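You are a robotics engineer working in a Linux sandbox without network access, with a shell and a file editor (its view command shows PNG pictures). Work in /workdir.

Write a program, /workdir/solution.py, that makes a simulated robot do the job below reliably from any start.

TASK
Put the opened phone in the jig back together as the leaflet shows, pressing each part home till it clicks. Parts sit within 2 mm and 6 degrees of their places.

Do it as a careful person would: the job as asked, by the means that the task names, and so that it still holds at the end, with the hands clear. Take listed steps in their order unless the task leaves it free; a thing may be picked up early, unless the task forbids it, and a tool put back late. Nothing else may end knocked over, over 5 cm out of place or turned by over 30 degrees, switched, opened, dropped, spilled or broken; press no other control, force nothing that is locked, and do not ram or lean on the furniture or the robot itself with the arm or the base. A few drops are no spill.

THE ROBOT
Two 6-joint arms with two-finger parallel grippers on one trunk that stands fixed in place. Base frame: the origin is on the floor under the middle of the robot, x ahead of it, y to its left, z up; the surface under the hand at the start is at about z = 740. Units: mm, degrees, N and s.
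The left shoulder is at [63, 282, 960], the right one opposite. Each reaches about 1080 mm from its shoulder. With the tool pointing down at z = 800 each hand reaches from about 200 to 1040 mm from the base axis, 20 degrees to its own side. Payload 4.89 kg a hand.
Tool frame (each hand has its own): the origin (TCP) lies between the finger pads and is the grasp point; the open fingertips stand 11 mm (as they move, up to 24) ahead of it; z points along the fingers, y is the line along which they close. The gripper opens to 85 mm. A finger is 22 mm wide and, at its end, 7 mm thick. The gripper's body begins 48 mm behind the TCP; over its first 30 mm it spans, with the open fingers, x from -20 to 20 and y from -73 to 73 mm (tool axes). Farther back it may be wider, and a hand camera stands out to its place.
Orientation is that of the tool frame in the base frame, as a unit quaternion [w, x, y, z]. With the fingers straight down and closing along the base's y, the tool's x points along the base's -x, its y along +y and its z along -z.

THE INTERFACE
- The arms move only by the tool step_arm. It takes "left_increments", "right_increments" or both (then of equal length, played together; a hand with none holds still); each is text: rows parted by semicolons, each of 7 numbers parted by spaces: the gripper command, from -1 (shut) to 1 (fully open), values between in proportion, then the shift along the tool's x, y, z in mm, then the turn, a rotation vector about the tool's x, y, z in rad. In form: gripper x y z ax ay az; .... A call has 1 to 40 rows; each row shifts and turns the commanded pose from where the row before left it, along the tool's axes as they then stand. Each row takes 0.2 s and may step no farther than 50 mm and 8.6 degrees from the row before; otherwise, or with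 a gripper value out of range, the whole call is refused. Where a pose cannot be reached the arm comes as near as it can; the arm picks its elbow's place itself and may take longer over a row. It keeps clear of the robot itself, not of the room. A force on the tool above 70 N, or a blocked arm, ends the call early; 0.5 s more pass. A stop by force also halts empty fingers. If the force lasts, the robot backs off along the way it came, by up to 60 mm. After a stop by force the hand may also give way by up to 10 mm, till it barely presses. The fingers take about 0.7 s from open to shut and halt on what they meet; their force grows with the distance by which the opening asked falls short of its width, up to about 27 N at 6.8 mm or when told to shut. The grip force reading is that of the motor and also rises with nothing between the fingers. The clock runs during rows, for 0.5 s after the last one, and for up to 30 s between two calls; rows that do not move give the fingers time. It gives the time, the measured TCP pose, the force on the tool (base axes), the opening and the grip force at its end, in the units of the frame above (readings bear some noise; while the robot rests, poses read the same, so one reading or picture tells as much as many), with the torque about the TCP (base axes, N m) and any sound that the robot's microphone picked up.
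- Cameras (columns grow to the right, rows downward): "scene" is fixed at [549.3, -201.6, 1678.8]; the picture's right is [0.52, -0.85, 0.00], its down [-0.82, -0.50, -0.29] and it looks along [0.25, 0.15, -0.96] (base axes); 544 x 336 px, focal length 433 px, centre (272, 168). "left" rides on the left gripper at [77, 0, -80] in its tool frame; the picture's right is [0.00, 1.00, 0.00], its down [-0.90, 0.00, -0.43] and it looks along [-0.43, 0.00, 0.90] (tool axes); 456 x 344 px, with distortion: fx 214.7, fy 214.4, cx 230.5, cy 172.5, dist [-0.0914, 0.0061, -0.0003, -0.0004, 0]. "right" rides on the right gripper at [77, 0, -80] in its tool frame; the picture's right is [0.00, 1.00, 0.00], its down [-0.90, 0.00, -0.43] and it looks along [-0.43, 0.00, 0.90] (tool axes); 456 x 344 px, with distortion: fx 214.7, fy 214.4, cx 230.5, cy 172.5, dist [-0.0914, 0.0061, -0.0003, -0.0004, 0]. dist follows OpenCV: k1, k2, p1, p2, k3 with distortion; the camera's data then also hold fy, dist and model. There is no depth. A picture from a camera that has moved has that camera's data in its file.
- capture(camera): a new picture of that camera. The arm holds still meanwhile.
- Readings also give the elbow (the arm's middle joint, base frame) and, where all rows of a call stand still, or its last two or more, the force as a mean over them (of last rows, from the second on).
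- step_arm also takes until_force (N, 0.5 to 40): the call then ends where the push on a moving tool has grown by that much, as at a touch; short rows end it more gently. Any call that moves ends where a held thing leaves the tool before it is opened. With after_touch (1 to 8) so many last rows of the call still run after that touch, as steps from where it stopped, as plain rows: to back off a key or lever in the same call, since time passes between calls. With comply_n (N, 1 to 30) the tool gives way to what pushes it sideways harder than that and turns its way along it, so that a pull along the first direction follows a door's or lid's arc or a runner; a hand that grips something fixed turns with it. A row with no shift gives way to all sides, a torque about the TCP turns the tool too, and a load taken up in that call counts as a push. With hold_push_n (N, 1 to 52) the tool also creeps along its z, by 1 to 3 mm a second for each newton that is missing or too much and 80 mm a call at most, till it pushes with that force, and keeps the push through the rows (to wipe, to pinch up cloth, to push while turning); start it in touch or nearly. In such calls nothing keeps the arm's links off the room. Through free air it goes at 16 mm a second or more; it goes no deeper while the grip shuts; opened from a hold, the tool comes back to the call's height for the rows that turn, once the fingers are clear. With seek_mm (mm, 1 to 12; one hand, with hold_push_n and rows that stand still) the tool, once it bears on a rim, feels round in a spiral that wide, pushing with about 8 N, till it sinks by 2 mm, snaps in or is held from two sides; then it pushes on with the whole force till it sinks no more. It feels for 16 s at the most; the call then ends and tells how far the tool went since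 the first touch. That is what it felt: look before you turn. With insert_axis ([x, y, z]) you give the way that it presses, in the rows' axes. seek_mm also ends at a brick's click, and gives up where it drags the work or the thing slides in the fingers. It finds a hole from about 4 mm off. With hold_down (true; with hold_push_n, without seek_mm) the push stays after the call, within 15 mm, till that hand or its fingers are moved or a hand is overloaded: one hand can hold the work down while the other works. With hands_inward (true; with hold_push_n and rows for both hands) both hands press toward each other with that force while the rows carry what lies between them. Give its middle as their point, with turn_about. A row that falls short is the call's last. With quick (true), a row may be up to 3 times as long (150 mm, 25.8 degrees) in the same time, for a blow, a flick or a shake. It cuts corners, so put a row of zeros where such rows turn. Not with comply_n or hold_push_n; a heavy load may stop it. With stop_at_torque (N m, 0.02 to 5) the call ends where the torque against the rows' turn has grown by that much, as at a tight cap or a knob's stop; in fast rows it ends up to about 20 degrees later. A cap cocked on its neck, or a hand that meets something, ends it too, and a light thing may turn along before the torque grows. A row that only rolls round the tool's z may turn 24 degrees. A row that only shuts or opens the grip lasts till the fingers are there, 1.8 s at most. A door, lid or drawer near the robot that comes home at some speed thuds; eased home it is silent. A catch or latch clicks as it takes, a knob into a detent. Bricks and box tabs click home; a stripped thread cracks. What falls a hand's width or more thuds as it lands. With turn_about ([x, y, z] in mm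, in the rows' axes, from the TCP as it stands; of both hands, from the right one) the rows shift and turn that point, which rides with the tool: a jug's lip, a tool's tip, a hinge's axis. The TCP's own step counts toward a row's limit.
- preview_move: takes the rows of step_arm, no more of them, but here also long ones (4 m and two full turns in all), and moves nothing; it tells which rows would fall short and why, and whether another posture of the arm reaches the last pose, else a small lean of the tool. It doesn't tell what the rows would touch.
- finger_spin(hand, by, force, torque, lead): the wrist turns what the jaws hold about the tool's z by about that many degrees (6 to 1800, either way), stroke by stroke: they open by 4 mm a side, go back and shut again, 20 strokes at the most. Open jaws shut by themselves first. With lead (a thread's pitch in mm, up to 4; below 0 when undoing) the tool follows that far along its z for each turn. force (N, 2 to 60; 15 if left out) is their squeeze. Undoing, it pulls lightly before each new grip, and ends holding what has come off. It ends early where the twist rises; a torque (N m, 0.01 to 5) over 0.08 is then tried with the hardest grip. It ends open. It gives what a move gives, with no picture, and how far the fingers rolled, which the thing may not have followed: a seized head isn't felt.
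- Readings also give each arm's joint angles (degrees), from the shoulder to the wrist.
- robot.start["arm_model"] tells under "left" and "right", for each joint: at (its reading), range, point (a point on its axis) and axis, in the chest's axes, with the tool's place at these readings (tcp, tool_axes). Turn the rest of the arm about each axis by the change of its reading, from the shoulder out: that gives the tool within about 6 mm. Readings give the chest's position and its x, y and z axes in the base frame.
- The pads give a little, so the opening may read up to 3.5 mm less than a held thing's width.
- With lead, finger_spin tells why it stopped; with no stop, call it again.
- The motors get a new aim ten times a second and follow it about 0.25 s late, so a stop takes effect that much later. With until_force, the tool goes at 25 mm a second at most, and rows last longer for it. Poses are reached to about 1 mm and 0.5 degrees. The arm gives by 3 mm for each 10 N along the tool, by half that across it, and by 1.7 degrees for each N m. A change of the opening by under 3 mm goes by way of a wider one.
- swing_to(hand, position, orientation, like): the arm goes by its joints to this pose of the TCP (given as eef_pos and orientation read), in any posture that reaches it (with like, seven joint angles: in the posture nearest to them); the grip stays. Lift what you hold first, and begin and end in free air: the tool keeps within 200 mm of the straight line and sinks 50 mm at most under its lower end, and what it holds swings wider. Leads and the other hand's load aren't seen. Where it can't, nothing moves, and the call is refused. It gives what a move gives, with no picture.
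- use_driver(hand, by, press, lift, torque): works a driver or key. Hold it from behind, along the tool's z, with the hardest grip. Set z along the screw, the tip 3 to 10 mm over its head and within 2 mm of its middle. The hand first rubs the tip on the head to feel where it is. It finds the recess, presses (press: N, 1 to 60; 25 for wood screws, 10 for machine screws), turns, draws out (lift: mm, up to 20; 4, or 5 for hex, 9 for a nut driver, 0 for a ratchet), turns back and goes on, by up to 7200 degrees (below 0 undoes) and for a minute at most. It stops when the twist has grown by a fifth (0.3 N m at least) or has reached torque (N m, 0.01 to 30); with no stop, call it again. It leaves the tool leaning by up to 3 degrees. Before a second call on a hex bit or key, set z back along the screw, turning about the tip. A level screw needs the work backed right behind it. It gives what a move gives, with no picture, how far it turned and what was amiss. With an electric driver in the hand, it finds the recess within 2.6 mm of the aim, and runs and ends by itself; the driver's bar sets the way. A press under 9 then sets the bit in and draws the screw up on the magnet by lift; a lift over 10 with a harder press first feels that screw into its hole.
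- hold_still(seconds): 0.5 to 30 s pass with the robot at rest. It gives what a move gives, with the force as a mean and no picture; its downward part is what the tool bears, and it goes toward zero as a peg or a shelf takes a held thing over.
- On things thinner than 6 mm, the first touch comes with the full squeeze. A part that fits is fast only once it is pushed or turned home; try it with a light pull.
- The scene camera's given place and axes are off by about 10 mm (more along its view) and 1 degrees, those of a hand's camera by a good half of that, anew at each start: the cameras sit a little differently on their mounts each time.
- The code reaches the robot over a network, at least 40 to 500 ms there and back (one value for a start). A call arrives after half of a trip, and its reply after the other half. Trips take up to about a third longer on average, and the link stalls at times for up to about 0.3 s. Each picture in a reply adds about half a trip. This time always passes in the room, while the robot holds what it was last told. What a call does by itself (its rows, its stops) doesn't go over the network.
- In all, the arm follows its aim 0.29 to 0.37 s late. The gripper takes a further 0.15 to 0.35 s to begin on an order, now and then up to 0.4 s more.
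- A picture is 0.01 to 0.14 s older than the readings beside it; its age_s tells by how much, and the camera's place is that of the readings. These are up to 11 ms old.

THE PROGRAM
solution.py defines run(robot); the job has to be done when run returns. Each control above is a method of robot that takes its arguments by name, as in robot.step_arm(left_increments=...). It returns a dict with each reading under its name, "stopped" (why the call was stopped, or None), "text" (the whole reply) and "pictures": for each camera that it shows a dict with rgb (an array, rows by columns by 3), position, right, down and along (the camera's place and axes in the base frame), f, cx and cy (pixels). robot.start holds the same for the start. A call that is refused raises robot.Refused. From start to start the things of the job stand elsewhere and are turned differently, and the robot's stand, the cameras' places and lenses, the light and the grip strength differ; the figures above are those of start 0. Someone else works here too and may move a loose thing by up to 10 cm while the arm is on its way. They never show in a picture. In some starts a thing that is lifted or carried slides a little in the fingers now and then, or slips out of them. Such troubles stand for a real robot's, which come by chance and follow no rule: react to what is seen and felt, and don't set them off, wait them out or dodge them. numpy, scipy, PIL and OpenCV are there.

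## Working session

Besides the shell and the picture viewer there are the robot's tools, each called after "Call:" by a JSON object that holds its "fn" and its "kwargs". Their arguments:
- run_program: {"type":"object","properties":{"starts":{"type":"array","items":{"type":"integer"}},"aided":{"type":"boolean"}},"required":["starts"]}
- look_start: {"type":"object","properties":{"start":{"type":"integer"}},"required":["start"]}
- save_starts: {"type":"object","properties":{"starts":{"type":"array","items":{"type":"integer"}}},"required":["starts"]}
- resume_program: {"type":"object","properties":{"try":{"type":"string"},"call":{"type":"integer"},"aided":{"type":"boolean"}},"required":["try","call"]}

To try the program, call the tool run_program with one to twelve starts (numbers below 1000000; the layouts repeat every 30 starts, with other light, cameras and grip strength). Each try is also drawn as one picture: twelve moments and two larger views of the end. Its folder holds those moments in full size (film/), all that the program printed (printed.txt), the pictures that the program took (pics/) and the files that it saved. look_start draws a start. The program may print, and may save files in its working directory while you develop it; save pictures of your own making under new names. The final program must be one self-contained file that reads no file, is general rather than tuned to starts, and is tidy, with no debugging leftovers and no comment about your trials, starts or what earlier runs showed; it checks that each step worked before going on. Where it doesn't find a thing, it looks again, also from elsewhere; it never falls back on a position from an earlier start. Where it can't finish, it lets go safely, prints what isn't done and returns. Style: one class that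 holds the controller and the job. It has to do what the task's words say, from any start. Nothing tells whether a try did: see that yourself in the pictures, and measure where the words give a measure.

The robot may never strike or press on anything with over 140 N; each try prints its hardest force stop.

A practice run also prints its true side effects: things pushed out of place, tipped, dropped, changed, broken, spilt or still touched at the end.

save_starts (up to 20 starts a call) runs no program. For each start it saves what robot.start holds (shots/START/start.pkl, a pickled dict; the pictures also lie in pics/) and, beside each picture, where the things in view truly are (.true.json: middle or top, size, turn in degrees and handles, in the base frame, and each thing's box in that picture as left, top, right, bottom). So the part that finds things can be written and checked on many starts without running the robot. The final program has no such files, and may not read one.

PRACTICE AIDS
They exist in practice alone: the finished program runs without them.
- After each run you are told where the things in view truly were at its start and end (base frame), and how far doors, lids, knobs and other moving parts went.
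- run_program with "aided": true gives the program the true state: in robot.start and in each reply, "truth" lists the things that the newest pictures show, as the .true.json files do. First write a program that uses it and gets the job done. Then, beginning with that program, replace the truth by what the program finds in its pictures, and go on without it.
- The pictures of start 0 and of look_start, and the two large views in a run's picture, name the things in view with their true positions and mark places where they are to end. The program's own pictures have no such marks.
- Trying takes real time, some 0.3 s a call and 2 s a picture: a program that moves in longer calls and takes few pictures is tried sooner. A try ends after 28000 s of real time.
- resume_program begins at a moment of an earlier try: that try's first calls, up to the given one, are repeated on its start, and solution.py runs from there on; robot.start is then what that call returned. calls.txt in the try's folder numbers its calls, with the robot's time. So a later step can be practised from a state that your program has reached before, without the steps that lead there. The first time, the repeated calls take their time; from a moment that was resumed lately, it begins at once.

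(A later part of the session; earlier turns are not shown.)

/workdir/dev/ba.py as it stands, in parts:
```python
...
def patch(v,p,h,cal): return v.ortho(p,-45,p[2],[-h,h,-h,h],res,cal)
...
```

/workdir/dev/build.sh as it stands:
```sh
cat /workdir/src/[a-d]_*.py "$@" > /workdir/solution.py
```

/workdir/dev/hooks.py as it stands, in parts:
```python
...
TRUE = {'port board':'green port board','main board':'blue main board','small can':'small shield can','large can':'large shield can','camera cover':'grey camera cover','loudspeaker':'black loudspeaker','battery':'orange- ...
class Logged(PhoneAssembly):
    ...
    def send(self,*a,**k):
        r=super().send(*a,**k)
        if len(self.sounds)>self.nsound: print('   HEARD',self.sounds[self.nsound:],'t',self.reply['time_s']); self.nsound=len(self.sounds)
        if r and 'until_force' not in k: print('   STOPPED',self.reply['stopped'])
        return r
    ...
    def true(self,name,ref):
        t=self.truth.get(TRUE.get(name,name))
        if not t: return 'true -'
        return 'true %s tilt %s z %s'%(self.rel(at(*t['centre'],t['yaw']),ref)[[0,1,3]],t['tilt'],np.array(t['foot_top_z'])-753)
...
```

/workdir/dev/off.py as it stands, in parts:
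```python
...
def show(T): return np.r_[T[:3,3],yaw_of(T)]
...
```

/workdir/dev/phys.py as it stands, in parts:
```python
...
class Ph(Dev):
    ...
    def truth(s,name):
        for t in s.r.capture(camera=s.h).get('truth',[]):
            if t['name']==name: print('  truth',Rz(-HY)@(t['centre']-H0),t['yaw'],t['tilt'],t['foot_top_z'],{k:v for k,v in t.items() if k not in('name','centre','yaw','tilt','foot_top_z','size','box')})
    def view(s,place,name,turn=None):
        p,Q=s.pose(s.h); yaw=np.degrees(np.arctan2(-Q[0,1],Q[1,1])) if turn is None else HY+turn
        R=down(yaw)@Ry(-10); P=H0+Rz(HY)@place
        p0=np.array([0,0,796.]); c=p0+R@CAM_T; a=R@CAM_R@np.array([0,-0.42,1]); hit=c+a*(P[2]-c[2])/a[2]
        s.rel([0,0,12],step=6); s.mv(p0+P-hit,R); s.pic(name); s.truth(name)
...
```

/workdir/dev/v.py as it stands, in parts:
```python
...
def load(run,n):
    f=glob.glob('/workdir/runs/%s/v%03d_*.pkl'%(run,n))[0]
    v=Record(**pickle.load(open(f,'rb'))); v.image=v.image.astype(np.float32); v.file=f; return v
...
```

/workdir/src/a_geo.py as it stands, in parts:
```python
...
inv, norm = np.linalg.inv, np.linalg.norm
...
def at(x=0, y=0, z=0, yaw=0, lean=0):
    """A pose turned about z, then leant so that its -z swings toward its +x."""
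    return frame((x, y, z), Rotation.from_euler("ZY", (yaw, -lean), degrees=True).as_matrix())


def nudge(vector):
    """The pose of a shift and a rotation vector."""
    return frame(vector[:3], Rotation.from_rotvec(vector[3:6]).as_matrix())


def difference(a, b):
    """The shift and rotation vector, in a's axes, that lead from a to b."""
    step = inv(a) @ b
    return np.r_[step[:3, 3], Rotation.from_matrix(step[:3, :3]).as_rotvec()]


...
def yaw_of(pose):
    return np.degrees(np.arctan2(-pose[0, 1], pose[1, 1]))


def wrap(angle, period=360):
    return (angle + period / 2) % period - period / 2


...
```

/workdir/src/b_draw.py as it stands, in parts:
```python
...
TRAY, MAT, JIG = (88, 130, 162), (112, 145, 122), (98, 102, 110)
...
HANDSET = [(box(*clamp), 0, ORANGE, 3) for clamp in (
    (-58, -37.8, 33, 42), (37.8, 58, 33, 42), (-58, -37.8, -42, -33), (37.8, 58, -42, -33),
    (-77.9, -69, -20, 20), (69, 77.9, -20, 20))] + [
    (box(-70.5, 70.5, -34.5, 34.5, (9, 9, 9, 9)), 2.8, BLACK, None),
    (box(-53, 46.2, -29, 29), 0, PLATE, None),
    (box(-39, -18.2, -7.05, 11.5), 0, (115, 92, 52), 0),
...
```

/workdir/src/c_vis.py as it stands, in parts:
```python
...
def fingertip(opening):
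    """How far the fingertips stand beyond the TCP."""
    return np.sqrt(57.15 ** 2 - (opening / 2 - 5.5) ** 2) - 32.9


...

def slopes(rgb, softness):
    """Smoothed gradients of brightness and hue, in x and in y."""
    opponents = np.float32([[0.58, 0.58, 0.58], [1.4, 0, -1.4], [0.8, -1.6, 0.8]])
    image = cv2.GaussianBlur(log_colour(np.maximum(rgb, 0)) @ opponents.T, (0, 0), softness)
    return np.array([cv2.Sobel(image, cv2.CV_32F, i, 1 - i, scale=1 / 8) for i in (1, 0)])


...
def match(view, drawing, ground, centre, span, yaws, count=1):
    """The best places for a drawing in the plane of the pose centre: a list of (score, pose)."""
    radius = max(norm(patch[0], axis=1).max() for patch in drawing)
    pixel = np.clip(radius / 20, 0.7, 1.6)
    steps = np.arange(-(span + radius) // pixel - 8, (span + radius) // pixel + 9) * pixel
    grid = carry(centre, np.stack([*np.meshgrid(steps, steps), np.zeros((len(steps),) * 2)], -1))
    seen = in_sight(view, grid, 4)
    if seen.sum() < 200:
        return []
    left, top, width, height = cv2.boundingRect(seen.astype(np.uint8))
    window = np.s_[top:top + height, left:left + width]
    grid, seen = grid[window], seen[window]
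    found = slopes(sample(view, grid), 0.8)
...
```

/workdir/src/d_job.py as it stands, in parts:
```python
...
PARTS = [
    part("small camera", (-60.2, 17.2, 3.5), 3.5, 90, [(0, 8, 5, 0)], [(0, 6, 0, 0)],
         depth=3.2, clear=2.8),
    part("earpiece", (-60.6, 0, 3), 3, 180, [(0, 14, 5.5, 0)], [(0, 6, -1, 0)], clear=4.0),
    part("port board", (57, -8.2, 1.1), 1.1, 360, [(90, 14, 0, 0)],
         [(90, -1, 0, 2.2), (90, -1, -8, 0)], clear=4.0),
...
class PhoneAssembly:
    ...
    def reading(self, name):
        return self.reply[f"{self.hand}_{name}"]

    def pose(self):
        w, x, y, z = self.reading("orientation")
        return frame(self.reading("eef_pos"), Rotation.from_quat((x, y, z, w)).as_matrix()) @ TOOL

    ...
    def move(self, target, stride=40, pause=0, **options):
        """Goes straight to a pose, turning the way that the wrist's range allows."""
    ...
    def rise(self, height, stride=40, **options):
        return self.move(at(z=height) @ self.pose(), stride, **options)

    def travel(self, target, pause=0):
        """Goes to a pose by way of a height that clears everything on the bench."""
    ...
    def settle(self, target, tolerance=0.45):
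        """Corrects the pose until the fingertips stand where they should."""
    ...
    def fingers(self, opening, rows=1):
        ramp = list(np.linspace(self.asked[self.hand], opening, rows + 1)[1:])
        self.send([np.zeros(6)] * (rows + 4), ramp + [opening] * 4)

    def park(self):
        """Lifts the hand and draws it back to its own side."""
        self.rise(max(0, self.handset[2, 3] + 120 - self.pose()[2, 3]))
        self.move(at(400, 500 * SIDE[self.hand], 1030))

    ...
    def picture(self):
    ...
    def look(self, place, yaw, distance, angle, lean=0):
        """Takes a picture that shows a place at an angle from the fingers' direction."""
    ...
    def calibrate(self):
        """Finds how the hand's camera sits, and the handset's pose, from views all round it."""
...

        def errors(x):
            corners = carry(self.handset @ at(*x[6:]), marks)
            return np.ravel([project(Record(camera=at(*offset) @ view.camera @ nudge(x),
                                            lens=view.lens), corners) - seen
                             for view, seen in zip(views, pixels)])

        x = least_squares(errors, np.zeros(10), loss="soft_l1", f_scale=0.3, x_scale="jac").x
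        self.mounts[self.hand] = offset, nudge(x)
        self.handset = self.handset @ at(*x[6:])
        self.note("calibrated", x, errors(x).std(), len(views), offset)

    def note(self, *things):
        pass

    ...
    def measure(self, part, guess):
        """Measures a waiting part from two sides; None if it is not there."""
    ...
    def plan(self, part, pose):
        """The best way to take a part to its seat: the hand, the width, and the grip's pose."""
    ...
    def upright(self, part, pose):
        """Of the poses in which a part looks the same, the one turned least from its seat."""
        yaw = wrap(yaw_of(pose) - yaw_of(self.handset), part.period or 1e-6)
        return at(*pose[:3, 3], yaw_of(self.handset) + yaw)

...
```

View /workdir/tmp/a.png

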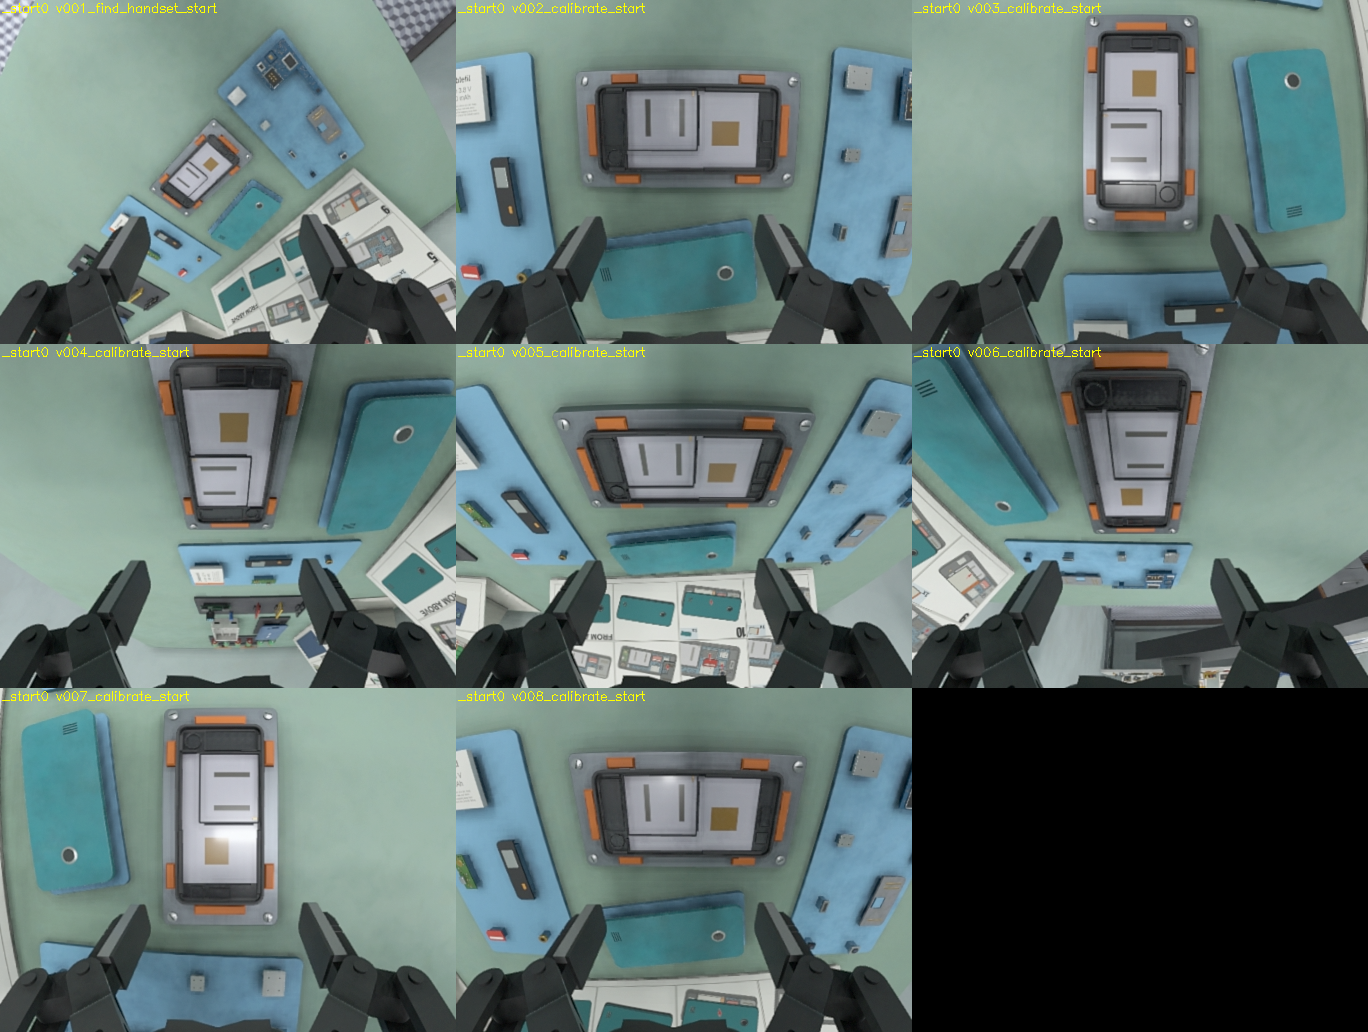

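```bash
cd /workdir && python3 - <<'E'
s=open('src/d_job.py').read()
s=s.replace("""        self.mounts[self.hand] = offset, nudge(x)
        self.handset = self.handset @ at(*x[6:])
        self.note("calibrated", x, errors(x).std(), len(views), offset)
""","""        sd = errors(x).std()
        self.mounts[self.hand] = offset, nudge(x)
        self.handset = self.handset @ at(*x[6:])
        self.note("calibrated", x, sd, len(views), offset)
""")
open('src/d_job.py','w').write(s)
E
cat > dev/x1.py <<'E'

P={p.name:p for p in PARTS}
class X(Logged):
    def begin(self):
        self.hand='left'; self.park(); self.hand='right'
        self.handset=at(742.67,-49.71,753,-45)
        self.look(self.handset,0,330,10); self.all=dict(self.truth)
        self.calibrate()
    def tp(self,name):
        t=self.truth.get(TRUE.get(name,name)) or self.all[TRUE.get(name,name)]
        return at(t['centre'][0],t['centre'][1],753+P[name].rest,t['yaw'])
    def st(self,ref):
        return '%s f%s op %.1f/%.1f'%(difference(ref,self.pose())[:3],np.array(self.reading('ft_force')),self.reading('opening'),self.reading('grasp_force'))
def run(robot):
    j=X(robot); j.begin()
    for name in ['small can','large can','port board']:
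        part=P[name]; j.tag=name; pose=j.measure(part,j.upright(part,j.tp(name)))
        for depth,style in [(5,'a'),(5,'b'),(5,'c'),(4,'a'),(4,'b'),(4,'c'),(4,'d'),(3,'b'),(3,'c'),(3,'d')]:
            if pose is None: break
            part.depth=depth; way=j.plan(part,pose); target=way.lies@way.grip; w=way.width
            print('--',name,depth,style)
            j.asked[j.hand]=w+7
            if norm(j.pose()[:3,3]-target[:3,3])>12: j.travel(at(z=8)@target)
            j.move(at(z=6)@target); j.settle(at(z=6)@target,1); j.move(target,2,until_force=3); j.settle(target); print('   down',j.st(target))
            if style=='a':
                j.fingers(w-2,6); print('   c1',j.st(target)); j.picture(); print('    ',j.true(name,pose)); j.fingers(w+2); j.fingers(w-2)
            elif style=='b': j.fingers(w-2)
            elif style=='c': j.fingers(w+1); print('   c1',j.st(target)); j.fingers(w-2.5)
            elif style=='d': j.fingers(w-5)
            print('   closed',j.st(target)); j.rise(4,4); j.picture(); print('    ',j.true(name,pose),j.st(target))
            j.move(target,2); j.fingers(w+7); j.rise(7,7); j.picture(); print('   after',j.true(name,pose))
            t=j.truth.get(TRUE.get(name,name))
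            if not t or t['tilt']>2: break
            if norm(inv(pose)[:2]@j.tp(name)[:,3])>1.0: pose=j.measure(part,j.upright(part,j.tp(name)))
    j.park(); print('\n'*3000+'end')
E
sh dev/build.sh dev/hooks.py dev/x1.py
```

```text
(no output)
```

Call:
{"fn": "run_program", "kwargs": {"starts": [5], "aided": true}}

```text
start 5: the program ran to its end; ended at 446 s after 344 calls; force stops 0; side effects: none; picture: runs/015_start5/film.png
truly, at the start (base frame, mm): earpiece middle [597.0, 72.0, 755.0], turned -29.0 degrees; green port board middle [901.0, -211.0, 755.0], turned -49.0 degrees; blue main board middle [493.0, 19.0, 754.0], turned 61.0 degrees; large shield can middle [538.0, -44.0, 753.0], turned -29.0 degrees; small shield can middle [566.0, 12.0, 753.0], turned -29.0 degrees; large camera middle [573.0, 156.0, 755.0], turned -29.0 degrees; sim card middle [964.0, -159.0, 753.0], turned -49.0 degrees; grey camera cover middle [536.0, 101.0, 752.0], turned -29.0 degrees; black loudspeaker middle [861.0, -165.0, 753.0], turned -49.0 degrees; orange-tipped battery middle [818.0, -242.0, 756.0], turned 131.0 degrees; teal back cover middle [858.0, 39.0, 758.0], turned -43.0 degrees; blue parts rest middle [544.0, 58.0, 746.0], turned -29.0 degrees; phone leaflet middle [945.0, 188.0, 873.0], turned -43.0 degrees; blue parts rest middle [882.0, -187.0, 746.0], turned -49.0 degrees; open handset middle [742.0, -50.0, 754.0], turned -45.0 degrees; charger board middle [967.0, -313.0, 757.0], turned -45.0 degrees
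truly, at the end (base frame, mm): earpiece middle [597.0, 72.0, 755.0], turned -29.0 degrees; green port board middle [901.0, -210.0, 755.0], turned -50.0 degrees; blue main board middle [493.0, 19.0, 754.0], turned 61.0 degrees; large shield can middle [539.0, -42.0, 753.0], turned -30.0 degrees; small shield can middle [563.0, 14.0, 753.0], turned -31.0 degrees; large camera middle [573.0, 156.0, 755.0], turned -29.0 degrees; sim card middle [964.0, -159.0, 753.0], turned -49.0 degrees; grey camera cover middle [536.0, 101.0, 752.0], turned -29.0 degrees; black loudspeaker middle [861.0, -165.0, 753.0], turned -49.0 degrees; orange-tipped battery middle [818.0, -242.0, 756.0], turned 131.0 degrees; teal back cover middle [858.0, 39.0, 758.0], turned -43.0 degrees






















































































































































































































































































































































































































































































































































































































































































































































































































































































































































































































































































































































































































































































































































































































































































































































































































































































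









































































































































































































































































































































































































































































































































































































































































































































































































































































































end
```

```bash
cd /workdir; grep -v '^$' runs/015_start5/printed.txt | cut -c1-200
```

```text
calibrated right [-5.42  1.7   6.42] [-0.24 -0.15  1.12] sd 0.15 7 [-1.12 -0.42  0.21] handset [-0.15 -0.05  0.25 -0.34] t 33.7
  measured m0.60 q0.98 [-167.22  -82.45    0.55   16.13] true [-0.61  0.4   0.22] tilt 0 z [-2.  1.]
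-- small can 5 a
   down [-0.31  0.45  0.46] f[-0.9  0.9 -0.8] op 20.4/0.1
   c1 [-0.36  0.53  0.36] f[-0.5  0.   0. ] op 12.9/5.8
     true [-0.61  0.4   0.22] tilt 5 z [-2.  2.]
   closed [-0.31  0.45  0.36] f[0.1 0.5 0.3] op 12.7/5.1
     true [-0.61  0.4  -0.78] tilt 0 z [2. 5.] [-0.23  0.49  4.46] f[-0.6 -0.5  0.1] op 12.7/4.4
   after true [-0.61  0.4   0.22] tilt 0 z [-2.  1.]
-- small can 5 b
   down [ 0.08 -0.25 -0.54] f[-0.3  0.1 -0.3] op 19.5/0.1
   closed [-0.01 -0.3   0.66] f[ 0.  -0.1 -1.2] op 13.2/4.5
     true [ 0.75  0.01 -0.78] tilt 9 z [3. 7.] [ 0.2  -0.07  4.86] f[ 0.2  0.1 -0.1] op 13.2/4.5
   after true [-0.13 -0.48  0.22] tilt 0 z [-2.  1.]
-- small can 5 c
   down [ 0.3  -0.24  0.16] f[ 0.1  0.9 -0.2] op 19.5/0.0
   c1 [ 0.25 -0.15  0.26] f[-0.8  0.3  0.8] op 13.5/0.0
   closed [ 0.3  -0.24  0.26] f[-0.4 -0.1 -0.3] op 12.8/4.4
     true [-0.13 -0.48  0.22] tilt 1 z [3. 5.] [ 0.34 -0.11  4.36] f[0.4 0.3 0.3] op 12.8/4.4
   after true [0.75 0.01 0.22] tilt 0 z [-2.  1.]
-- small can 4 a
   down [-0.38 -0.05 -0.44] f[-0.2  0.6  0.5] op 19.6/0.1
   c1 [-0.47 -0.1  -0.34] f[-0.2  0.4  0.2] op 12.9/4.6
     true [-0.13 -0.48  0.22] tilt 0 z [-2.  1.]
   closed [-0.47 -0.1  -0.34] f[ 0.1 -0.4  0.8] op 12.8/4.5
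     true [0.26 0.88 0.22] tilt 0 z [3. 5.] [ 0.57 -0.32  3.96] f[ 0.  -0.6 -0.1] op 12.8/4.4
   after true [-0.13 -0.48  0.22] tilt 0 z [-2.  1.]
-- small can 4 b
   down [ 0.16 -0.2   0.36] f[ 0.2 -0.1  0.6] op 19.6/0.0
   closed [ 0.12 -0.12  0.26] f[ 0.4 -0.4  0.8] op 13.3/4.4
     true [-0.13 -0.48  0.22] tilt 3 z [3. 6.] [ 0.03 -0.16  4.56] f[ 0.3 -0.1  0. ] op 13.3/4.4
   after true [-0.13 -0.48  0.22] tilt 0 z [-2.  1.]
-- small can 4 c
   down [ 0.02  0.06 -0.04] f[0.1 1.2 0.3] op 19.5/0.1
   c1 [ 0.02  0.06 -0.04] f[-0.2 -1.  -0.6] op 13.5/0.1
   closed [ 0.02  0.06 -0.04] f[ 0.   0.1 -0.3] op 12.6/4.0
     true [-0.13 -0.48  0.22] tilt 1 z [2. 4.] [0.02 0.06 3.36] f[ 0.5 -0.1  0.6] op 12.6/4.4
   after true [-0.13 -0.48  0.22] tilt 0 z [-2.  1.]
-- small can 4 d
   down [-0.    0.51 -0.04] f[ 0.1 -0.4  0.6] op 19.7/0.1
   closed [-0.09  0.46 -0.04] f[-0.1  0.1  0. ] op 13.3/11.8
     true [-0.13 -0.48 -0.78] tilt 4 z [3. 6.] [0.13 0.47 3.96] f[ 1.   0.6 -0.6] op 13.3/11.9
   after true [-0.13 -0.48 -0.78] tilt 0 z [-2.  1.]
-- small can 3 b
   down [-0.32 -0.36 -0.04] f[-0.6  0.3  0.1] op 19.6/0.1
   closed [-0.73  0.78  0.16] f[-0.6 -1.5  1. ] op 13.4/5.0
     true [-1.   -0.97  0.22] tilt 5 z [3. 7.] [-0.91  0.69  4.36] f[ 0.4  0.1 -0.6] op 13.4/5.5
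   after true [0.26 0.88 0.22] tilt 0 z [-2.  1.]
-- small can 3 c
   down [ 0.12 -0.12 -0.24] f[ 0.3 -0.1 -0.1] op 19.6/0.0
   c1 [ 0.35 -0.33  0.56] f[ 0.4  0.4 -0.5] op 13.6/0.0
   closed [ 0.35 -0.33  2.06] f[ 0.7 -1.3  3. ] op 12.0/1.4
     true [-0.61  0.4   0.22] tilt 0 z [-2.  1.] [0.62 0.62 4.46] f[-0.1 -0.4 -0.4] op 10.5/0.1
   after true [-4.21  0.68 -1.78] tilt 15 z [-3.  3.]
  measured m0.64 q0.95 [-147.54 -141.28    0.55   15.92] true [-0.28 -0.17  0.42] tilt 0 z [-2.  1.]
-- large can 5 a
   down [-0.44 -0.35 -0.19] f[-0.5 -0.5  0. ] op 28.9/0.1
   c1 [-0.44 -0.35 -0.19] f[-0.1  0.3  0.4] op 21.9/4.8
     true [-0.28 -0.17 -0.58] tilt 2 z [-2.  1.]
   closed [-0.44 -0.35 -0.19] f[-0.1 -0.1  0. ] op 22.0/4.1
     true [-0.28 -0.17 -0.58] tilt 0 z [3. 5.] [-0.54 -0.17  4.11] f[-0.1 -0.9 -0.1] op 22.0/4.3
   after true [-0.78  0.7  -0.58] tilt 0 z [-2.  1.]
  measured m0.62 q0.97 [-148.29 -140.4     0.52   15.43] true [-0.3  -0.35 -0.09] tilt 0 z [-2.  1.]
-- large can 5 b
   down [-0.42  0.36 -0.06] f[-0.3  0.4  0. ] op 29.4/0.0
   closed [-0.42  0.36  0.04] f[-0.2 -0.4  0.8] op 21.8/2.9
     true [-0.3  -0.35 -0.09] tilt 1 z [3. 6.] [-0.39  0.5   4.44] f[-0.5  1.1 -0.2] op 21.8/3.1
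   after true [ 0.07  1.02 -0.09] tilt 7 z [-2.  2.]
  measured m0.71 q0.91 [225.77  -1.01   0.89  -4.27] true [0.36 0.35 0.62] tilt 0 z [0. 3.]
-- port board 5 a
   down [ 0.08  0.4  -0.27] f[-1.   0.  -0.6] op 21.5/0.1
   c1 [ 0.01  0.32 -0.17] f[0.5 0.  0.3] op 13.9/4.4
     true [-0.29 -0.41 -0.38] tilt 0 z [0. 4.]
   closed [ 0.01  0.32 -0.17] f[-0.7 -0.3 -0.4] op 13.5/4.6
     true [ 0.36  0.35 -0.38] tilt 2 z [4. 8.] [-0.14 -0.47  4.03] f[ 0.2 -0.4  0.2] op 13.5/5.0
   after true [-1.05  0.24  0.62] tilt 0 z [0. 3.]
  measured m0.71 q0.89 [225.23  -1.16   0.84  -4.45] true [-0.51  0.43  0.79] tilt 0 z [0. 3.]
-- port board 5 b
   down [-0.47  0.23  0.18] f[ 0.9 -0.4  0.2] op 20.3/0.0
   closed [-0.47  0.23  0.18] f[ 0.1 -0.3  0.5] op 13.8/3.8
     true [-0.51  0.43  0.79] tilt 0 z [4. 8.] [-0.48  0.37  4.08] f[-0.4 -0.6 -0.3] op 13.8/4.5
   after true [ 0.89  0.54 -0.21] tilt 0 z [0. 3.]
  measured m0.72 q0.85 [226.04  -0.38   0.84  -4.91] true [ 0.14 -0.3   0.25] tilt 0 z [0. 3.]
-- port board 5 c
   down [ 0.27 -0.09  0.18] f[-1.  -1.2 -0.7] op 20.7/0.0
   c1 [ 0.27 -0.09  0.38] f[ 0.5  0.7 -0.2] op 14.1/0.0
   closed [ 0.2  -0.17  0.38] f[-0.4  0.9  0.3] op 14.0/4.1
     true [ 0.14 -0.3  -0.75] tilt 3 z [4. 8.] [ 0.06 -0.18  4.28] f[0.4 0.3 0.5] op 14.0/4.1
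   after true [-0.62  0.34  0.25] tilt 0 z [0. 3.]
-- port board 4 a
   down [ 0.06 -0.18  0.48] f[-0.4  0.3  0.7] op 20.4/0.0
   c1 [ 0.06 -0.18  0.48] f[-0.2  0.4 -0.3] op 13.9/3.2
     true [ 0.14 -0.3   0.25] tilt 6 z [0. 5.]
   closed [ 0.06 -0.18  0.48] f[ 0.4 -0.1 -0.4] op 14.1/3.1
     true [ 0.14 -0.3   0.25] tilt 4 z [3. 8.] [-0.3  -0.14  3.68] f[-0.4  0.3  0. ] op 14.1/3.0
   after true [0.02 1.11 0.25] tilt 0 z [0. 3.]
  measured m0.72 q0.79 [226.31   0.99   0.83  -5.47] true [-0.13 -0.28  0.81] tilt 0 z [0. 3.]
-- port board 4 b
   down [ 0.63 -0.35  0.49] f[-0.5  0.2 -0.3] op 20.9/0.0
   closed [ 0.56 -0.42  0.49] f[ 0.5 -0.2 -0.5] op 14.1/3.7
     true [-0.13 -0.28  0.81] tilt 4 z [4. 8.] [ 0.64 -0.49  3.49] f[-0.1 -0.5  0.3] op 14.1/4.3
   after true [-0.91  0.36 -0.19] tilt 0 z [0. 3.]
-- port board 4 c
   down [ 0.49 -0.36 -0.51] f[-0.6  0.6 -0.3] op 20.3/0.1
   c1 [ 0.49 -0.36 -0.51] f[ 0.8 -0.1 -0.7] op 14.3/0.0
   closed [ 0.49 -0.36 -0.51] f[ 0.1  0.  -0.1] op 13.9/4.6
     true [ 0.5   0.5  -0.19] tilt 2 z [5. 9.] [ 0.25 -0.17  3.99] f[ 0.7  0.3 -0.5] op 13.9/4.4
   after true [-0.76 -1.05  0.81] tilt 0 z [0. 3.]
  measured m0.72 q0.89 [225.81  -0.07   0.89  -5.47] true [-0.37  0.06  0.81] tilt 0 z [0. 3.]
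-- port board 4 d
   down [-0.4  -0.03  0.43] f[0.4 0.1 0.3] op 21.0/0.1
   closed [-0.46 -0.11  0.53] f[ 0.4  0.3 -1.3] op 13.8/10.9
     true [-0.51  1.46 -0.19] tilt 10 z [ 4. 10.] [0.65 0.15 4.33] f[-0.2  0.8  0.5] op 13.8/10.0
   after true [-0.37  0.06 -0.19] tilt 0 z [0. 3.]
-- port board 3 b
   down [-0.24  0.48  0.13] f[-0.5  0.5 -0.5] op 20.6/0.1
   closed [-0.24  0.48  0.13] f[-0.5  0.7 -0.5] op 14.3/3.6
     true [-0.37  0.06 -0.19] tilt 12 z [ 4. 10.] [-0.37  0.33  4.33] f[0.5 0.6 0.2] op 14.3/3.8
   after true [-0.37  0.06 -0.19] tilt 0 z [0. 3.]
-- port board 3 c
   down [-0.43  0.25  0.43] f[ 0.2  0.  -0.6] op 20.9/0.0
   c1 [-0.43  0.25  0.33] f[ 0.1 -0.4 -0.2] op 14.9/0.1
   closed [-0.43  0.25  0.43] f[0.  0.  0.1] op 14.0/4.6
     true [-0.37  0.06 -0.19] tilt 0 z [4. 7.] [-0.52  0.45  3.93] f[-0.3 -0.1  0.5] op 14.0/4.7
   after true [ 0.26  0.83 -0.19] tilt 0 z [0. 3.]
-- port board 3 d
   down [ 0.37  0.12 -0.07] f[ 0.3 -0.1  0.8] op 20.6/0.0
   closed [ 0.37  0.12 -0.07] f[ 0.4  0.  -0.1] op 14.6/11.1
     true [ 0.26  0.83 -0.19] tilt 8 z [4. 9.] [ 0.38 -0.02  3.93] f[-0.2 -1.   0.9] op 14.6/11.1
   after true [-0.37  0.06  0.81] tilt 0 z [0. 3.]
end
```

```bash
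cd /workdir && python3 - <<'E'
s=open('dev/x1.py').read()
head=s.split('def run(robot)')[0]
open('dev/xbase.py','w').write(head)
E
cat > dev/x2.py <<'E'
def run(robot):
    j=X(robot); j.begin()
    spots=[(x,y) for y in(-100,-170) for x in(-70,-25,20,65)]
    for name,spot in zip(['sim card','small can','port board','large can','earpiece','loudspeaker','small camera','main board'],spots):
      try:
        part=P[name]; j.tag=name; part.depth=4.3; pose=j.measure(part,j.upright(part,j.tp(name)))
        if pose is None: continue
        way=j.plan(part,pose); target=way.lies@way.grip; w=way.width
        print('--',name)
        j.asked[j.hand]=w+7; j.travel(at(z=8)@target); j.settle(at(z=6)@target,1); j.move(target,2,until_force=3); j.settle(target)
        j.fingers(w+1); j.fingers(w-2.5); print('   closed',j.st(target))
        if name=='main board': spot=(30,-250)
        place=j.handset@at(*spot,17)
        j.travel(place@way.grip,pause=1); print('   carried',j.reading('opening'),j.reading('grasp_force'))
        for style in ['push','touch','pushfull','pushlean']:
            j.fingers(w+6); j.picture(); print('   dropped',j.true(name,place))
            t=j.truth.get(TRUE.get(name,name))
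            if not t or t['tilt']>20: break
            pose=at(*t['centre'][:2],t['foot_top_z'][1],t['yaw'])
            turn,w,x,y=part.grips[0]
            best=min((0,180),key=lambda f:abs(wrap(yaw_of(pose)+turn+f-45)))
            lean=20 if style=='pushlean' else 0
            target=at(*pose[:2,3],740,t['yaw'])@at(x,y,0,turn+best,lean)@at(11*(lean>0),0,fingertip(w))
            j.asked[j.hand]=w+7; j.travel(at(z=8)@target); j.settle(at(z=4)@target,0.5)
            j.move(at(z=-2)@target,0.5,until_force=2); print('   ',style,'touch',j.st(target))
            Z=[np.zeros(6)]*5
            if style=='touch': j.fingers(w+1); j.fingers(w-2.5)
            else:
                j.send(Z,[w+1.5]*5,hold_push_n=5); print('      c1',j.st(target))
                j.send(Z,[0 if style=='pushfull' else w-2.5]*5,hold_push_n=5)
            print('      closed',j.st(target))
            j.rise(10,3); j.picture(); print('      lifted',j.true(name,pose),j.reading('opening'),j.reading('grasp_force'))
            j.rise(26,12)
      except Trouble as e: print('TROUBLE',e); j.picture(); print(j.true(name,j.handset))
    j.park(); print('\n'*3000+'end')
E
sh dev/build.sh dev/hooks.py dev/xbase.py dev/x2.py
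```

```text
(no output)
```

Call:
{"fn": "run_program", "kwargs": {"starts": [5], "aided": true}}

```text
start 5: the program ran to its end; ended at 660 s after 416 calls; force stops 0; side effects: ph board is still touched; picture: runs/016_start5/film.png
truly, at the start (base frame, mm): earpiece middle [597.0, 72.0, 755.0], turned -29.0 degrees; green port board middle [901.0, -211.0, 755.0], turned -49.0 degrees; blue main board middle [493.0, 19.0, 754.0], turned 61.0 degrees; large shield can middle [538.0, -44.0, 753.0], turned -29.0 degrees; small shield can middle [566.0, 12.0, 753.0], turned -29.0 degrees; large camera middle [573.0, 156.0, 755.0], turned -29.0 degrees; sim card middle [964.0, -159.0, 753.0], turned -49.0 degrees; grey camera cover middle [536.0, 101.0, 752.0], turned -29.0 degrees; black loudspeaker middle [861.0, -165.0, 753.0], turned -49.0 degrees; orange-tipped battery middle [818.0, -242.0, 756.0], turned 131.0 degrees; teal back cover middle [858.0, 39.0, 758.0], turned -43.0 degrees; blue parts rest middle [544.0, 58.0, 746.0], turned -29.0 degrees; phone leaflet middle [945.0, 188.0, 873.0], turned -43.0 degrees; blue parts rest middle [882.0, -187.0, 746.0], turned -49.0 degrees; open handset middle [742.0, -50.0, 754.0], turned -45.0 degrees; charger board middle [967.0, -313.0, 757.0], turned -45.0 degrees
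truly, at the end (base frame, mm): earpiece middle [567.0, -123.0, 742.0], turned -47.0 degrees; green port board middle [684.0, -140.0, 742.0], turned 114.0 degrees; blue main board middle [368.0, -500.0, 1021.0], turned 180.0 degrees; large shield can middle [694.0, -119.0, 744.0], turned -22.0 degrees; small shield can middle [701.0, -117.0, 741.0], turned -58.0 degrees; large camera middle [573.0, 156.0, 755.0], turned -29.0 degrees; sim card middle [611.0, -60.0, 740.0], turned -66.0 degrees; grey camera cover middle [536.0, 101.0, 752.0], turned -29.0 degrees; black loudspeaker middle [583.0, -130.0, 744.0], turned 112.0 degrees; orange-tipped battery middle [818.0, -242.0, 756.0], turned 131.0 degrees; teal back cover middle [858.0, 39.0, 758.0], turned -43.0 degrees














































































































































































































































































































































































































































































































































































































































































































































































































































































































































































































































































































































































































































































































































































































































































































































































































































































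

















































































































































































































































































































































































































































































































































































































































































































































































































































































































end
```

```bash
cd /workdir; grep -v '^$' runs/016_start5/printed.txt | cut -c1-200
```

```text
calibrated right [-5.41  2.18  6.57] [-0.07 -0.1   0.97] sd 0.17 7 [-1.1  -0.45  0.24] handset [-0.13 -0.07  0.26 -0.24] t 33.9
  measured m0.79 q1.00 [233.57  79.98   0.71  -4.37] true [-0.03  0.31  0.62] tilt 0 z [0. 1.]
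-- sim card
   closed [ 0.77 -0.21  0.25] f[ 0.7 -0.1 -0.3] op 22.7/4.3
   carried 22.1 4.7
   dropped true [  1.7   -0.6  -10.76] tilt 0 z [-13. -12.]
    push touch [ 0.5  -0.7  -0.01] f[ 0.  -0.7 -0.6] op 21.8/0.2
      c1 [ 0.3  -0.45  0.09] f[-2.2 -2.   5.9] op 17.4/1.3
      closed [ 0.3  -0.81  0.39] f[-0.5 -1.2  5.2] op 12.8/1.5
      lifted true [0. 0. 0.] tilt 0 z [-13. -12.] 12.2 0.1
   dropped true [  1.7   -0.6  -10.76] tilt 0 z [-13. -12.]
    touch touch [ 0.53 -0.11 -0.51] f[0.5 0.6 0.8] op 21.9/0.1
      closed [ 0.5  -0.34  0.89] f[ 0.7 -0.6  3. ] op 12.7/0.0
      lifted true [-0.87 -6.65  0.  ] tilt 0 z [-13. -12.] 12.7 0.0
   dropped true [ -0.4   -6.98 -10.76] tilt 0 z [-13. -12.]
    pushfull touch [-0.19 -0.11 -0.21] f[-0.5  0.6  0.5] op 22.2/0.1
      c1 [-0.19 -0.11 -0.01] f[-0.7 -1.4  5.4] op 16.3/1.2
      closed [-0.03 -0.58  0.49] f[-0.2 -1.   5.3] op 0.1/13.6
   STOPPED stopped in row 4 (right hand): the held thing left the tool; the commanded pose is now the measured one
      lifted true [0.56 0.83 0.  ] tilt 0 z [-13. -12.] 0.1 18.8
   dropped true [  0.31  -6.27 -10.76] tilt 0 z [-13. -12.]
    pushlean touch [-0.82 -0.2   0.28] f[-0.5 -0.5  1. ] op 22.2/0.1
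      c1 [ 0.05  0.99 -0.04] f[-2.6 -1.1  5.8] op 16.5/0.2
      closed [-0.05  0.96  0.11] f[-0.5 -0.9  2.9] op 14.3/4.4
      lifted true [-0.56 -0.83  0.  ] tilt 0 z [-5. -4.] 14.3 3.2
  measured m0.62 q0.97 [-167.33  -82.09    0.52   15.91] true [-0.69  0.36  0.33] tilt 0 z [-2.  1.]
-- small can
   closed [ 0.48  0.07 -0.12] f[-0.1  0.  -0.9] op 13.1/5.1
   carried 13.1 5.0
   dropped true [ -0.88  -0.42 -13.76] tilt 0 z [-13. -11.]
    push touch [-0.38  0.34  0.06] f[-0.6  0.  -0.7] op 19.6/0.0
      c1 [ 0.15 -0.33 -0.34] f[-0.3 -0.4  8.1] op 13.6/2.3
      closed [ 0.15 -0.33 -0.34] f[-1.8 -0.5  5. ] op 12.7/5.1
      lifted true [ 0.34 -1.37  0.  ] tilt 0 z [-5. -2.] 12.7 5.2
   dropped true [ -0.87  -1.84 -13.76] tilt 0 z [-13. -11.]
    touch touch [-0.17 -0.48 -0.04] f[-0.5  0.   0.1] op 19.4/0.0
      closed [-0.12 -0.39  0.16] f[-0.1 -0.3  0.5] op 12.8/6.8
      lifted true [0. 0. 0.] tilt 0 z [-3. -1.] 12.8 7.1
   dropped true [  0.54  -1.83 -13.76] tilt 0 z [-13. -11.]
    pushfull touch [ 0.29 -0.87  0.06] f[-0.2  0.2  0. ] op 19.9/0.1
      c1 [ 0.65 -0.27 -0.04] f[-1.5  0.   5.8] op 15.2/1.8
      closed [ 0.75 -0.1   0.06] f[-1.1 -1.   5.6] op 12.9/22.0
   STOPPED stopped in row 4 (right hand): the held thing left the tool; the commanded pose is now the measured one
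      lifted true [-3.09  0.69  4.  ] tilt 0 z [-13. -11.] 0.3 18.1
   dropped true [-2.29 -0.43 -9.76] tilt 0 z [-13. -11.]
    pushlean touch [-0.38 -0.26 -0.23] f[0.4 0.3 0.7] op 19.9/0.2
      c1 [-0.17 -0.52 -0.2 ] f[-1.2  0.6  5.6] op 15.3/0.0
      closed [-0.27 -0.68 -0.16] f[ 0.  -0.2  4.1] op 12.6/5.6
      lifted true [0.57 0.82 0.  ] tilt 0 z [-6. -3.] 12.6 5.1
  measured m0.71 q0.84 [225.84  -1.46   0.76  -4.24] true [0.27 0.42 0.49] tilt 0 z [0. 3.]
-- port board
   closed [-0.19  0.25  0.84] f[-1.2 -0.7 -0.2] op 14.1/5.1
   carried 14.1 4.4
   dropped true [ 0.79 -0.22 -3.76] tilt 4 z [-13.  -7.]
    push touch [-0.08 -0.86 -0.23] f[0.  0.1 0. ] op 20.9/0.1
      c1 [ 0.05 -0.71 -0.13] f[-1.4 -0.9  4.7] op 15.3/1.0
      closed [ 0.2  -0.84 -0.13] f[-0.4 -0.7  5.6] op 11.9/1.0
      lifted true [-1.41 -0.1   1.  ] tilt 4 z [-13.  -7.] 11.2 0.0
   dropped true [-0.62 -0.23 -2.76] tilt 4 z [-13.  -7.]
    touch touch [-0.02  0.42 -0.13] f[-0.5  0.9  1.5] op 20.2/0.0
      closed [-0.02  0.42  0.37] f[-0.3  1.   0.5] op 14.0/6.0
      lifted true [-0. -0.  1.] tilt 5 z [-4.  3.] 14.0 5.7
   dropped true [  3.64  -4.45 151.24] tilt 174 z [-15.  -8.]
  measured m0.64 q0.96 [-148.   -140.97    0.49   16.45] true [-0.12 -0.26 -0.21] tilt 0 z [-2.  1.]
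-- large can
   closed [ 0.15  0.3  -0.14] f[-0.1  0.7 -0.2] op 22.2/5.7
   carried 22.2 6.3
   dropped true [-0.37 -0.04  5.24] tilt 0 z [-13. -11.]
    push touch [ 0.74 -0.31 -0.38] f[ 0.7 -0.2  0.8] op 28.7/0.0
      c1 [ 0.86 -0.6  -0.08] f[-1.7 -0.5  4.9] op 24.1/1.0
      closed [ 0.92 -0.68  0.02] f[1.2 1.7 3.5] op 22.1/7.2
      lifted true [0.77 0.64 1.  ] tilt 0 z [-5. -2.] 22.1 6.6
   dropped true [0.33 0.67 5.24] tilt 0 z [-13. -11.]
    touch touch [-0.63  0.24 -0.48] f[0.9 0.2 1.2] op 28.9/0.2
      closed [-0.71  0.17 -0.08] f[0.7 0.1 2.9] op 22.0/7.0
      lifted true [-0.77 -0.64 -0.  ] tilt 0 z [-4. -1.] 22.0 6.8
   dropped true [-0.37 -0.04  5.24] tilt 0 z [-13. -11.]
    pushfull touch [ 1.51  0.33 -0.28] f[ 0.1  0.2 -0.7] op 29.1/0.0
      c1 [1.3  0.42 0.02] f[-1.1 -0.4  5.3] op 23.8/1.2
      closed [1.51 0.33 0.22] f[-1.  -0.1  4.6] op 21.8/22.0
   STOPPED stopped in row 4 (right hand): the held thing left the tool; the commanded pose is now the measured one
      lifted true [-4.23  0.37 -1.  ] tilt 0 z [-13. -11.] 0.1 18.0
   dropped true [-4.61 -0.06  4.24] tilt 0 z [-13. -11.]
    pushlean touch [ 0.4  -0.61 -0.36] f[ 0.1 -0.2 -0.1] op 29.1/0.0
      c1 [ 1.1  -0.09 -0.62] f[-2.7 -0.8  7.8] op 24.0/1.0
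      closed [ 0.93 -0.15 -0.45] f[-1.4  0.4  4.9] op 22.1/6.2
      lifted true [ 0.75  0.66 -0.  ] tilt 0 z [-4. -2.] 22.1 5.6
  measured m0.69 q0.96 [-188.47  -17.38    2.73   16.44] true [-0.46 -0.17 -0.19] tilt 0 z [0. 3.]
-- earpiece
   closed [ 0.21  0.02 -0.63] f[-0.1  0.   0.3] op 14.0/4.4
   carried 14.0 4.4
   dropped true [-1.52 -6.28 -1.76] tilt 180 z [-13. -10.]
  measured m0.77 q0.97 [165.94   2.64   1.46  -4.03] true [-0.65  0.24  0.27] tilt 0 z [-2.  2.]
-- loudspeaker
   closed [ 0.53 -0.39 -0.06] f[ 0.3  0.1 -0.6] op 17.9/3.6
   carried 17.9 3.8
   dropped true [-30.28   0.15 157.24] tilt 168 z [-13.  -6.]
  measured m0.69 q0.81 [-207.62   33.33    3.24   16.31] true [ 0.1  -0.21 -0.07] tilt 0 z [0. 4.]
-- small camera
   closed [-0.17  0.12 -0.03] f[-0.4  0.2 -0.2] op 8.0/5.7
   carried 8.0 5.9
   dropped true [-0.33  0.47 -4.76] tilt 0 z [-13.  -9.]
    push touch [-0.39 -0.05  0.07] f[-0.4 -0.1  0.5] op 14.8/0.0
      c1 [-0.65 -0.35 -0.03] f[2.1 1.1 4.3] op 9.6/1.0
      closed [-0.75 -0.01  0.07] f[-0.6 -0.6  5.2] op 8.2/6.3
      lifted true [-0.64 -0.77 -0.  ] tilt 0 z [-5. -1.] 8.2 0.0
   dropped true [-1.03 -0.24 -4.76] tilt 0 z [-13.  -9.]
    touch touch [ 0.34 -0.27 -0.13] f[-0.5  0.1  0.2] op 14.7/0.1
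      closed [ 0.27 -0.34 -0.03] f[ 0.3 -0.2 -0.4] op 8.3/4.9
      lifted true [ 0.64  0.77 -0.  ] tilt 1 z [-3.  1.] 8.3 5.6
   dropped true [-1.03 -0.24 -4.76] tilt 0 z [-13.  -9.]
    pushfull touch [ 0.21  0.36 -0.03] f[ 0.4 -0.1  0.3] op 14.7/0.0
      c1 [ 0.21  0.36 -0.03] f[-0.9 -1.8  4.8] op 10.4/0.9
      closed [0.08 0.21 0.07] f[-1.  -1.1  3.8] op 7.9/22.3
      lifted true [ 0.12 -1.41 -0.  ] tilt 0 z [-6. -2.] 7.9 23.1
   dropped true [-1.03 -1.65 -4.76] tilt 0 z [-13.  -9.]
    pushlean touch [-0.04  0.09  0.2 ] f[ 0.7 -0.6  0.6] op 14.1/0.1
      c1 [ 0.77  0.74 -0.31] f[-0.9 -0.9  6.4] op 9.6/1.1
      closed [ 0.63  0.72 -0.26] f[-1.  -1.4  5.3] op 8.1/9.4
      lifted true [-0.64 -0.77 -1.  ] tilt 0 z [-4.  0.] 8.1 9.8
  measured m0.49 q0.76 [-224.88 -128.72    0.88  106.32] true [-0.24 -0.37 -0.08] tilt 0 z [0. 3.]
-- main board
   closed [ 0.2  -0.13  0.33] f[0.4 0.  0.5] op 55.9/5.1
   carried 55.9 4.9
   dropped true [ 0.63 -0.8  -0.76] tilt 0 z [-13. -10.]
    push touch [-0.32  0.48 -1.23] f[ 0.6 -0.5  0. ] op 62.4/0.1
      c1 [-0.81  0.26 -0.33] f[-2.  -0.2  5.4] op 58.7/2.8
   STOPPED stopped in row 4 (right hand): the held thing left the tool; the commanded pose is now the measured one
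      closed [-0.87  0.05  2.57] f[0.3 0.6 0.4] op 53.6/0.2
      lifted true [-0.67 -2.13 -0.  ] tilt 0 z [-13. -10.] 53.6 0.0
   dropped true [-0.07 -2.92 -0.76] tilt 0 z [-13. -10.]
    touch touch [-0.39  0.55 -1.33] f[-0.6 -0.6  0.1] op 62.6/0.1
      closed [-0.74  0.19  0.57] f[-0.9  1.2  5.9] op 54.3/2.4
      lifted true [ 0. -0. -0.] tilt 0 z [-13. -10.] 53.3 0.1
   dropped true [-0.07 -2.92 -0.76] tilt 0 z [-13. -10.]
    pushfull touch [-0.31 -0.08 -1.53] f[ 0.6  0.  -0.4] op 63.0/0.2
      c1 [-0.58 -0.51 -0.53] f[-1.6 -0.8  5.3] op 58.3/1.8
      closed [-0.31  0.06  6.77] f[-0.2 -1.1  4.9] op 0.2/12.8
   STOPPED stopped in row 4 (right hand): the held thing left the tool; the commanded pose is now the measured one
      lifted true [-0.15  8.48 -1.  ] tilt 0 z [-13. -10.] 0.2 12.4
   dropped true [-0.11  5.56 -1.76] tilt 0 z [-13. -10.]
    pushlean touch [-0.5   0.68 -1.22] f[-0.1 -0.4  0.1] op 63.1/0.1
   STOPPED stopped in row 3 (right hand): the held thing left the tool; the commanded pose is now the measured one
      c1 [-0.14  0.05 -0.5 ] f[-0.3 -0.2  6.4] op 59.1/3.2
      closed [-0.18 -0.32  0.37] f[0.5 1.7 5.3] op 55.4/2.8
      lifted true [-0.73  0.68 -0.  ] tilt 0 z [-6. -3.] 55.4 3.7
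end
```

```bash
cd /workdir && python3 - <<'E'
s=open('src/c_vis.py').read()
s=s.replace("""    pixel = np.clip(radius / 20, 0.7, 1.6)
""","""    pixel = np.clip(radius / 20, grain, 2 * grain)
""").replace("""    radius = max(norm(patch[0], axis=1).max() for patch in drawing)
""","""    radius = radius_of(drawing)
    grain = norm(view.camera[:3, 3] - centre[:3, 3]) / view.lens[0]
""").replace("def slopes(rgb","""def radius_of(drawing):
    return max(norm(patch[0], axis=1).max() for patch in drawing)


def slopes(rgb""")
open('src/c_vis.py','w').write(s)
E
cat > dev/t4.py <<'E'
exec(open('/workdir/dev/v.py').read().split("if __name__")[0])
exec(open('/workdir/src/d_job.py').read())
for run in sys.argv[1:]:
    v=load(run,1); t=time.process_time(); h=match(v,HANDSET,JIG,at(640,0,753),330,range(-180,180,5),2); print(run,'handset %.2f %.2f'%(h[0][0],h[1][0]),show(h[0][1]),'%.1fs'%(time.process_time()-t))
    vs=[load(run,n) for n in range(9,14)]; t=time.process_time(); out=[]
    T={}
    for v in vs: T.update(v.truth)
    for p in PARTS:
        hits=[]
        for v,(x,y) in zip(vs,((-200, -80), (-200, 90), (0, 90), (200, 90), (200, -50))):
            place=v.handset@at(x,y)
            hits+=match(v,p.drawing,TRAY,place@at(z=p.rest),150,range(0,p.period or 1,int(np.clip(150/radius_of(p.drawing),5,15))),2)
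        tt=T.get(TRUE.get(p.name,p.name))
        if not tt: out.append(p.name+' ?'); continue
        good=[s for s,q in hits if norm(q[:2,3]-tt['centre'][:2])<5 and abs(wrap(yaw_of(q)-tt['yaw'],p.period or 1e-6))<10]
        bad=max(((s,q) for s,q in hits if norm(q[:2,3]-tt['centre'][:2])>=5),key=lambda h:h[0])
        near=min(T.values(),key=lambda t:norm(bad[1][:2,3]-t['centre'][:2])); d=norm(bad[1][:2,3]-near['centre'][:2])
        out.append('%s %.2f/%.2f(%s)'%(p.name,max(good+[0]),bad[0],near['name'][-9:] if d<6 else ''))
    print('  ',' | '.join(out),'%.1fs'%(time.process_time()-t))
E
python3 dev/t4.py 014_start0 014_start5 014_start8
```

```text
Still running in the background as job /tmp/bash_jobs.1000/93bd4f5ae15c (pid 2946).
```

```bash
cat /tmp/bash_jobs.1000/93bd4f5ae15c/stdout /tmp/bash_jobs.1000/93bd4f5ae15c/stderr; top -bn1 | head -12
```

```text
top - 19:42:50 up  2:28,  0 users,  load average: 1.00, 0.89, 0.66
Tasks: 75 total, 2 running, 73 sleep, 0 d-sleep, 0 stopped, 0 zombie
%Cpu(s): 52.5 us,  0.0 sy,  0.0 ni, 47.5 id,  0.0 wa,  0.0 hi,  0.0 si,  0.0 st 
MiB Mem :   3987.2 total,   3511.0 free,    400.5 used,    295.0 buff/cache     
MiB Swap:      0.0 total,      0.0 free,      0.0 used.   3586.8 avail Mem 

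  PID USER      PR  NI    VIRT    RES    SHR S  %CPU  %MEM     TIME+ COMMAND
 2950 agent     20   0  595660 127688  55988 R  98.9   3.1  10:14.69 python3.13
    1 root      10 -10   62084  11160   9064 S   0.0   0.3   0:16.35 process_a+
    2 root      20   0       0      0      0 S   0.0   0.0   0:00.00 kthreadd
    3 root      20   0       0      0      0 S   0.0   0.0   0:00.00 pool_work+
    4 root       0 -20       0      0      0 I   0.0   0.0   0:00.00 kworker/R+
```

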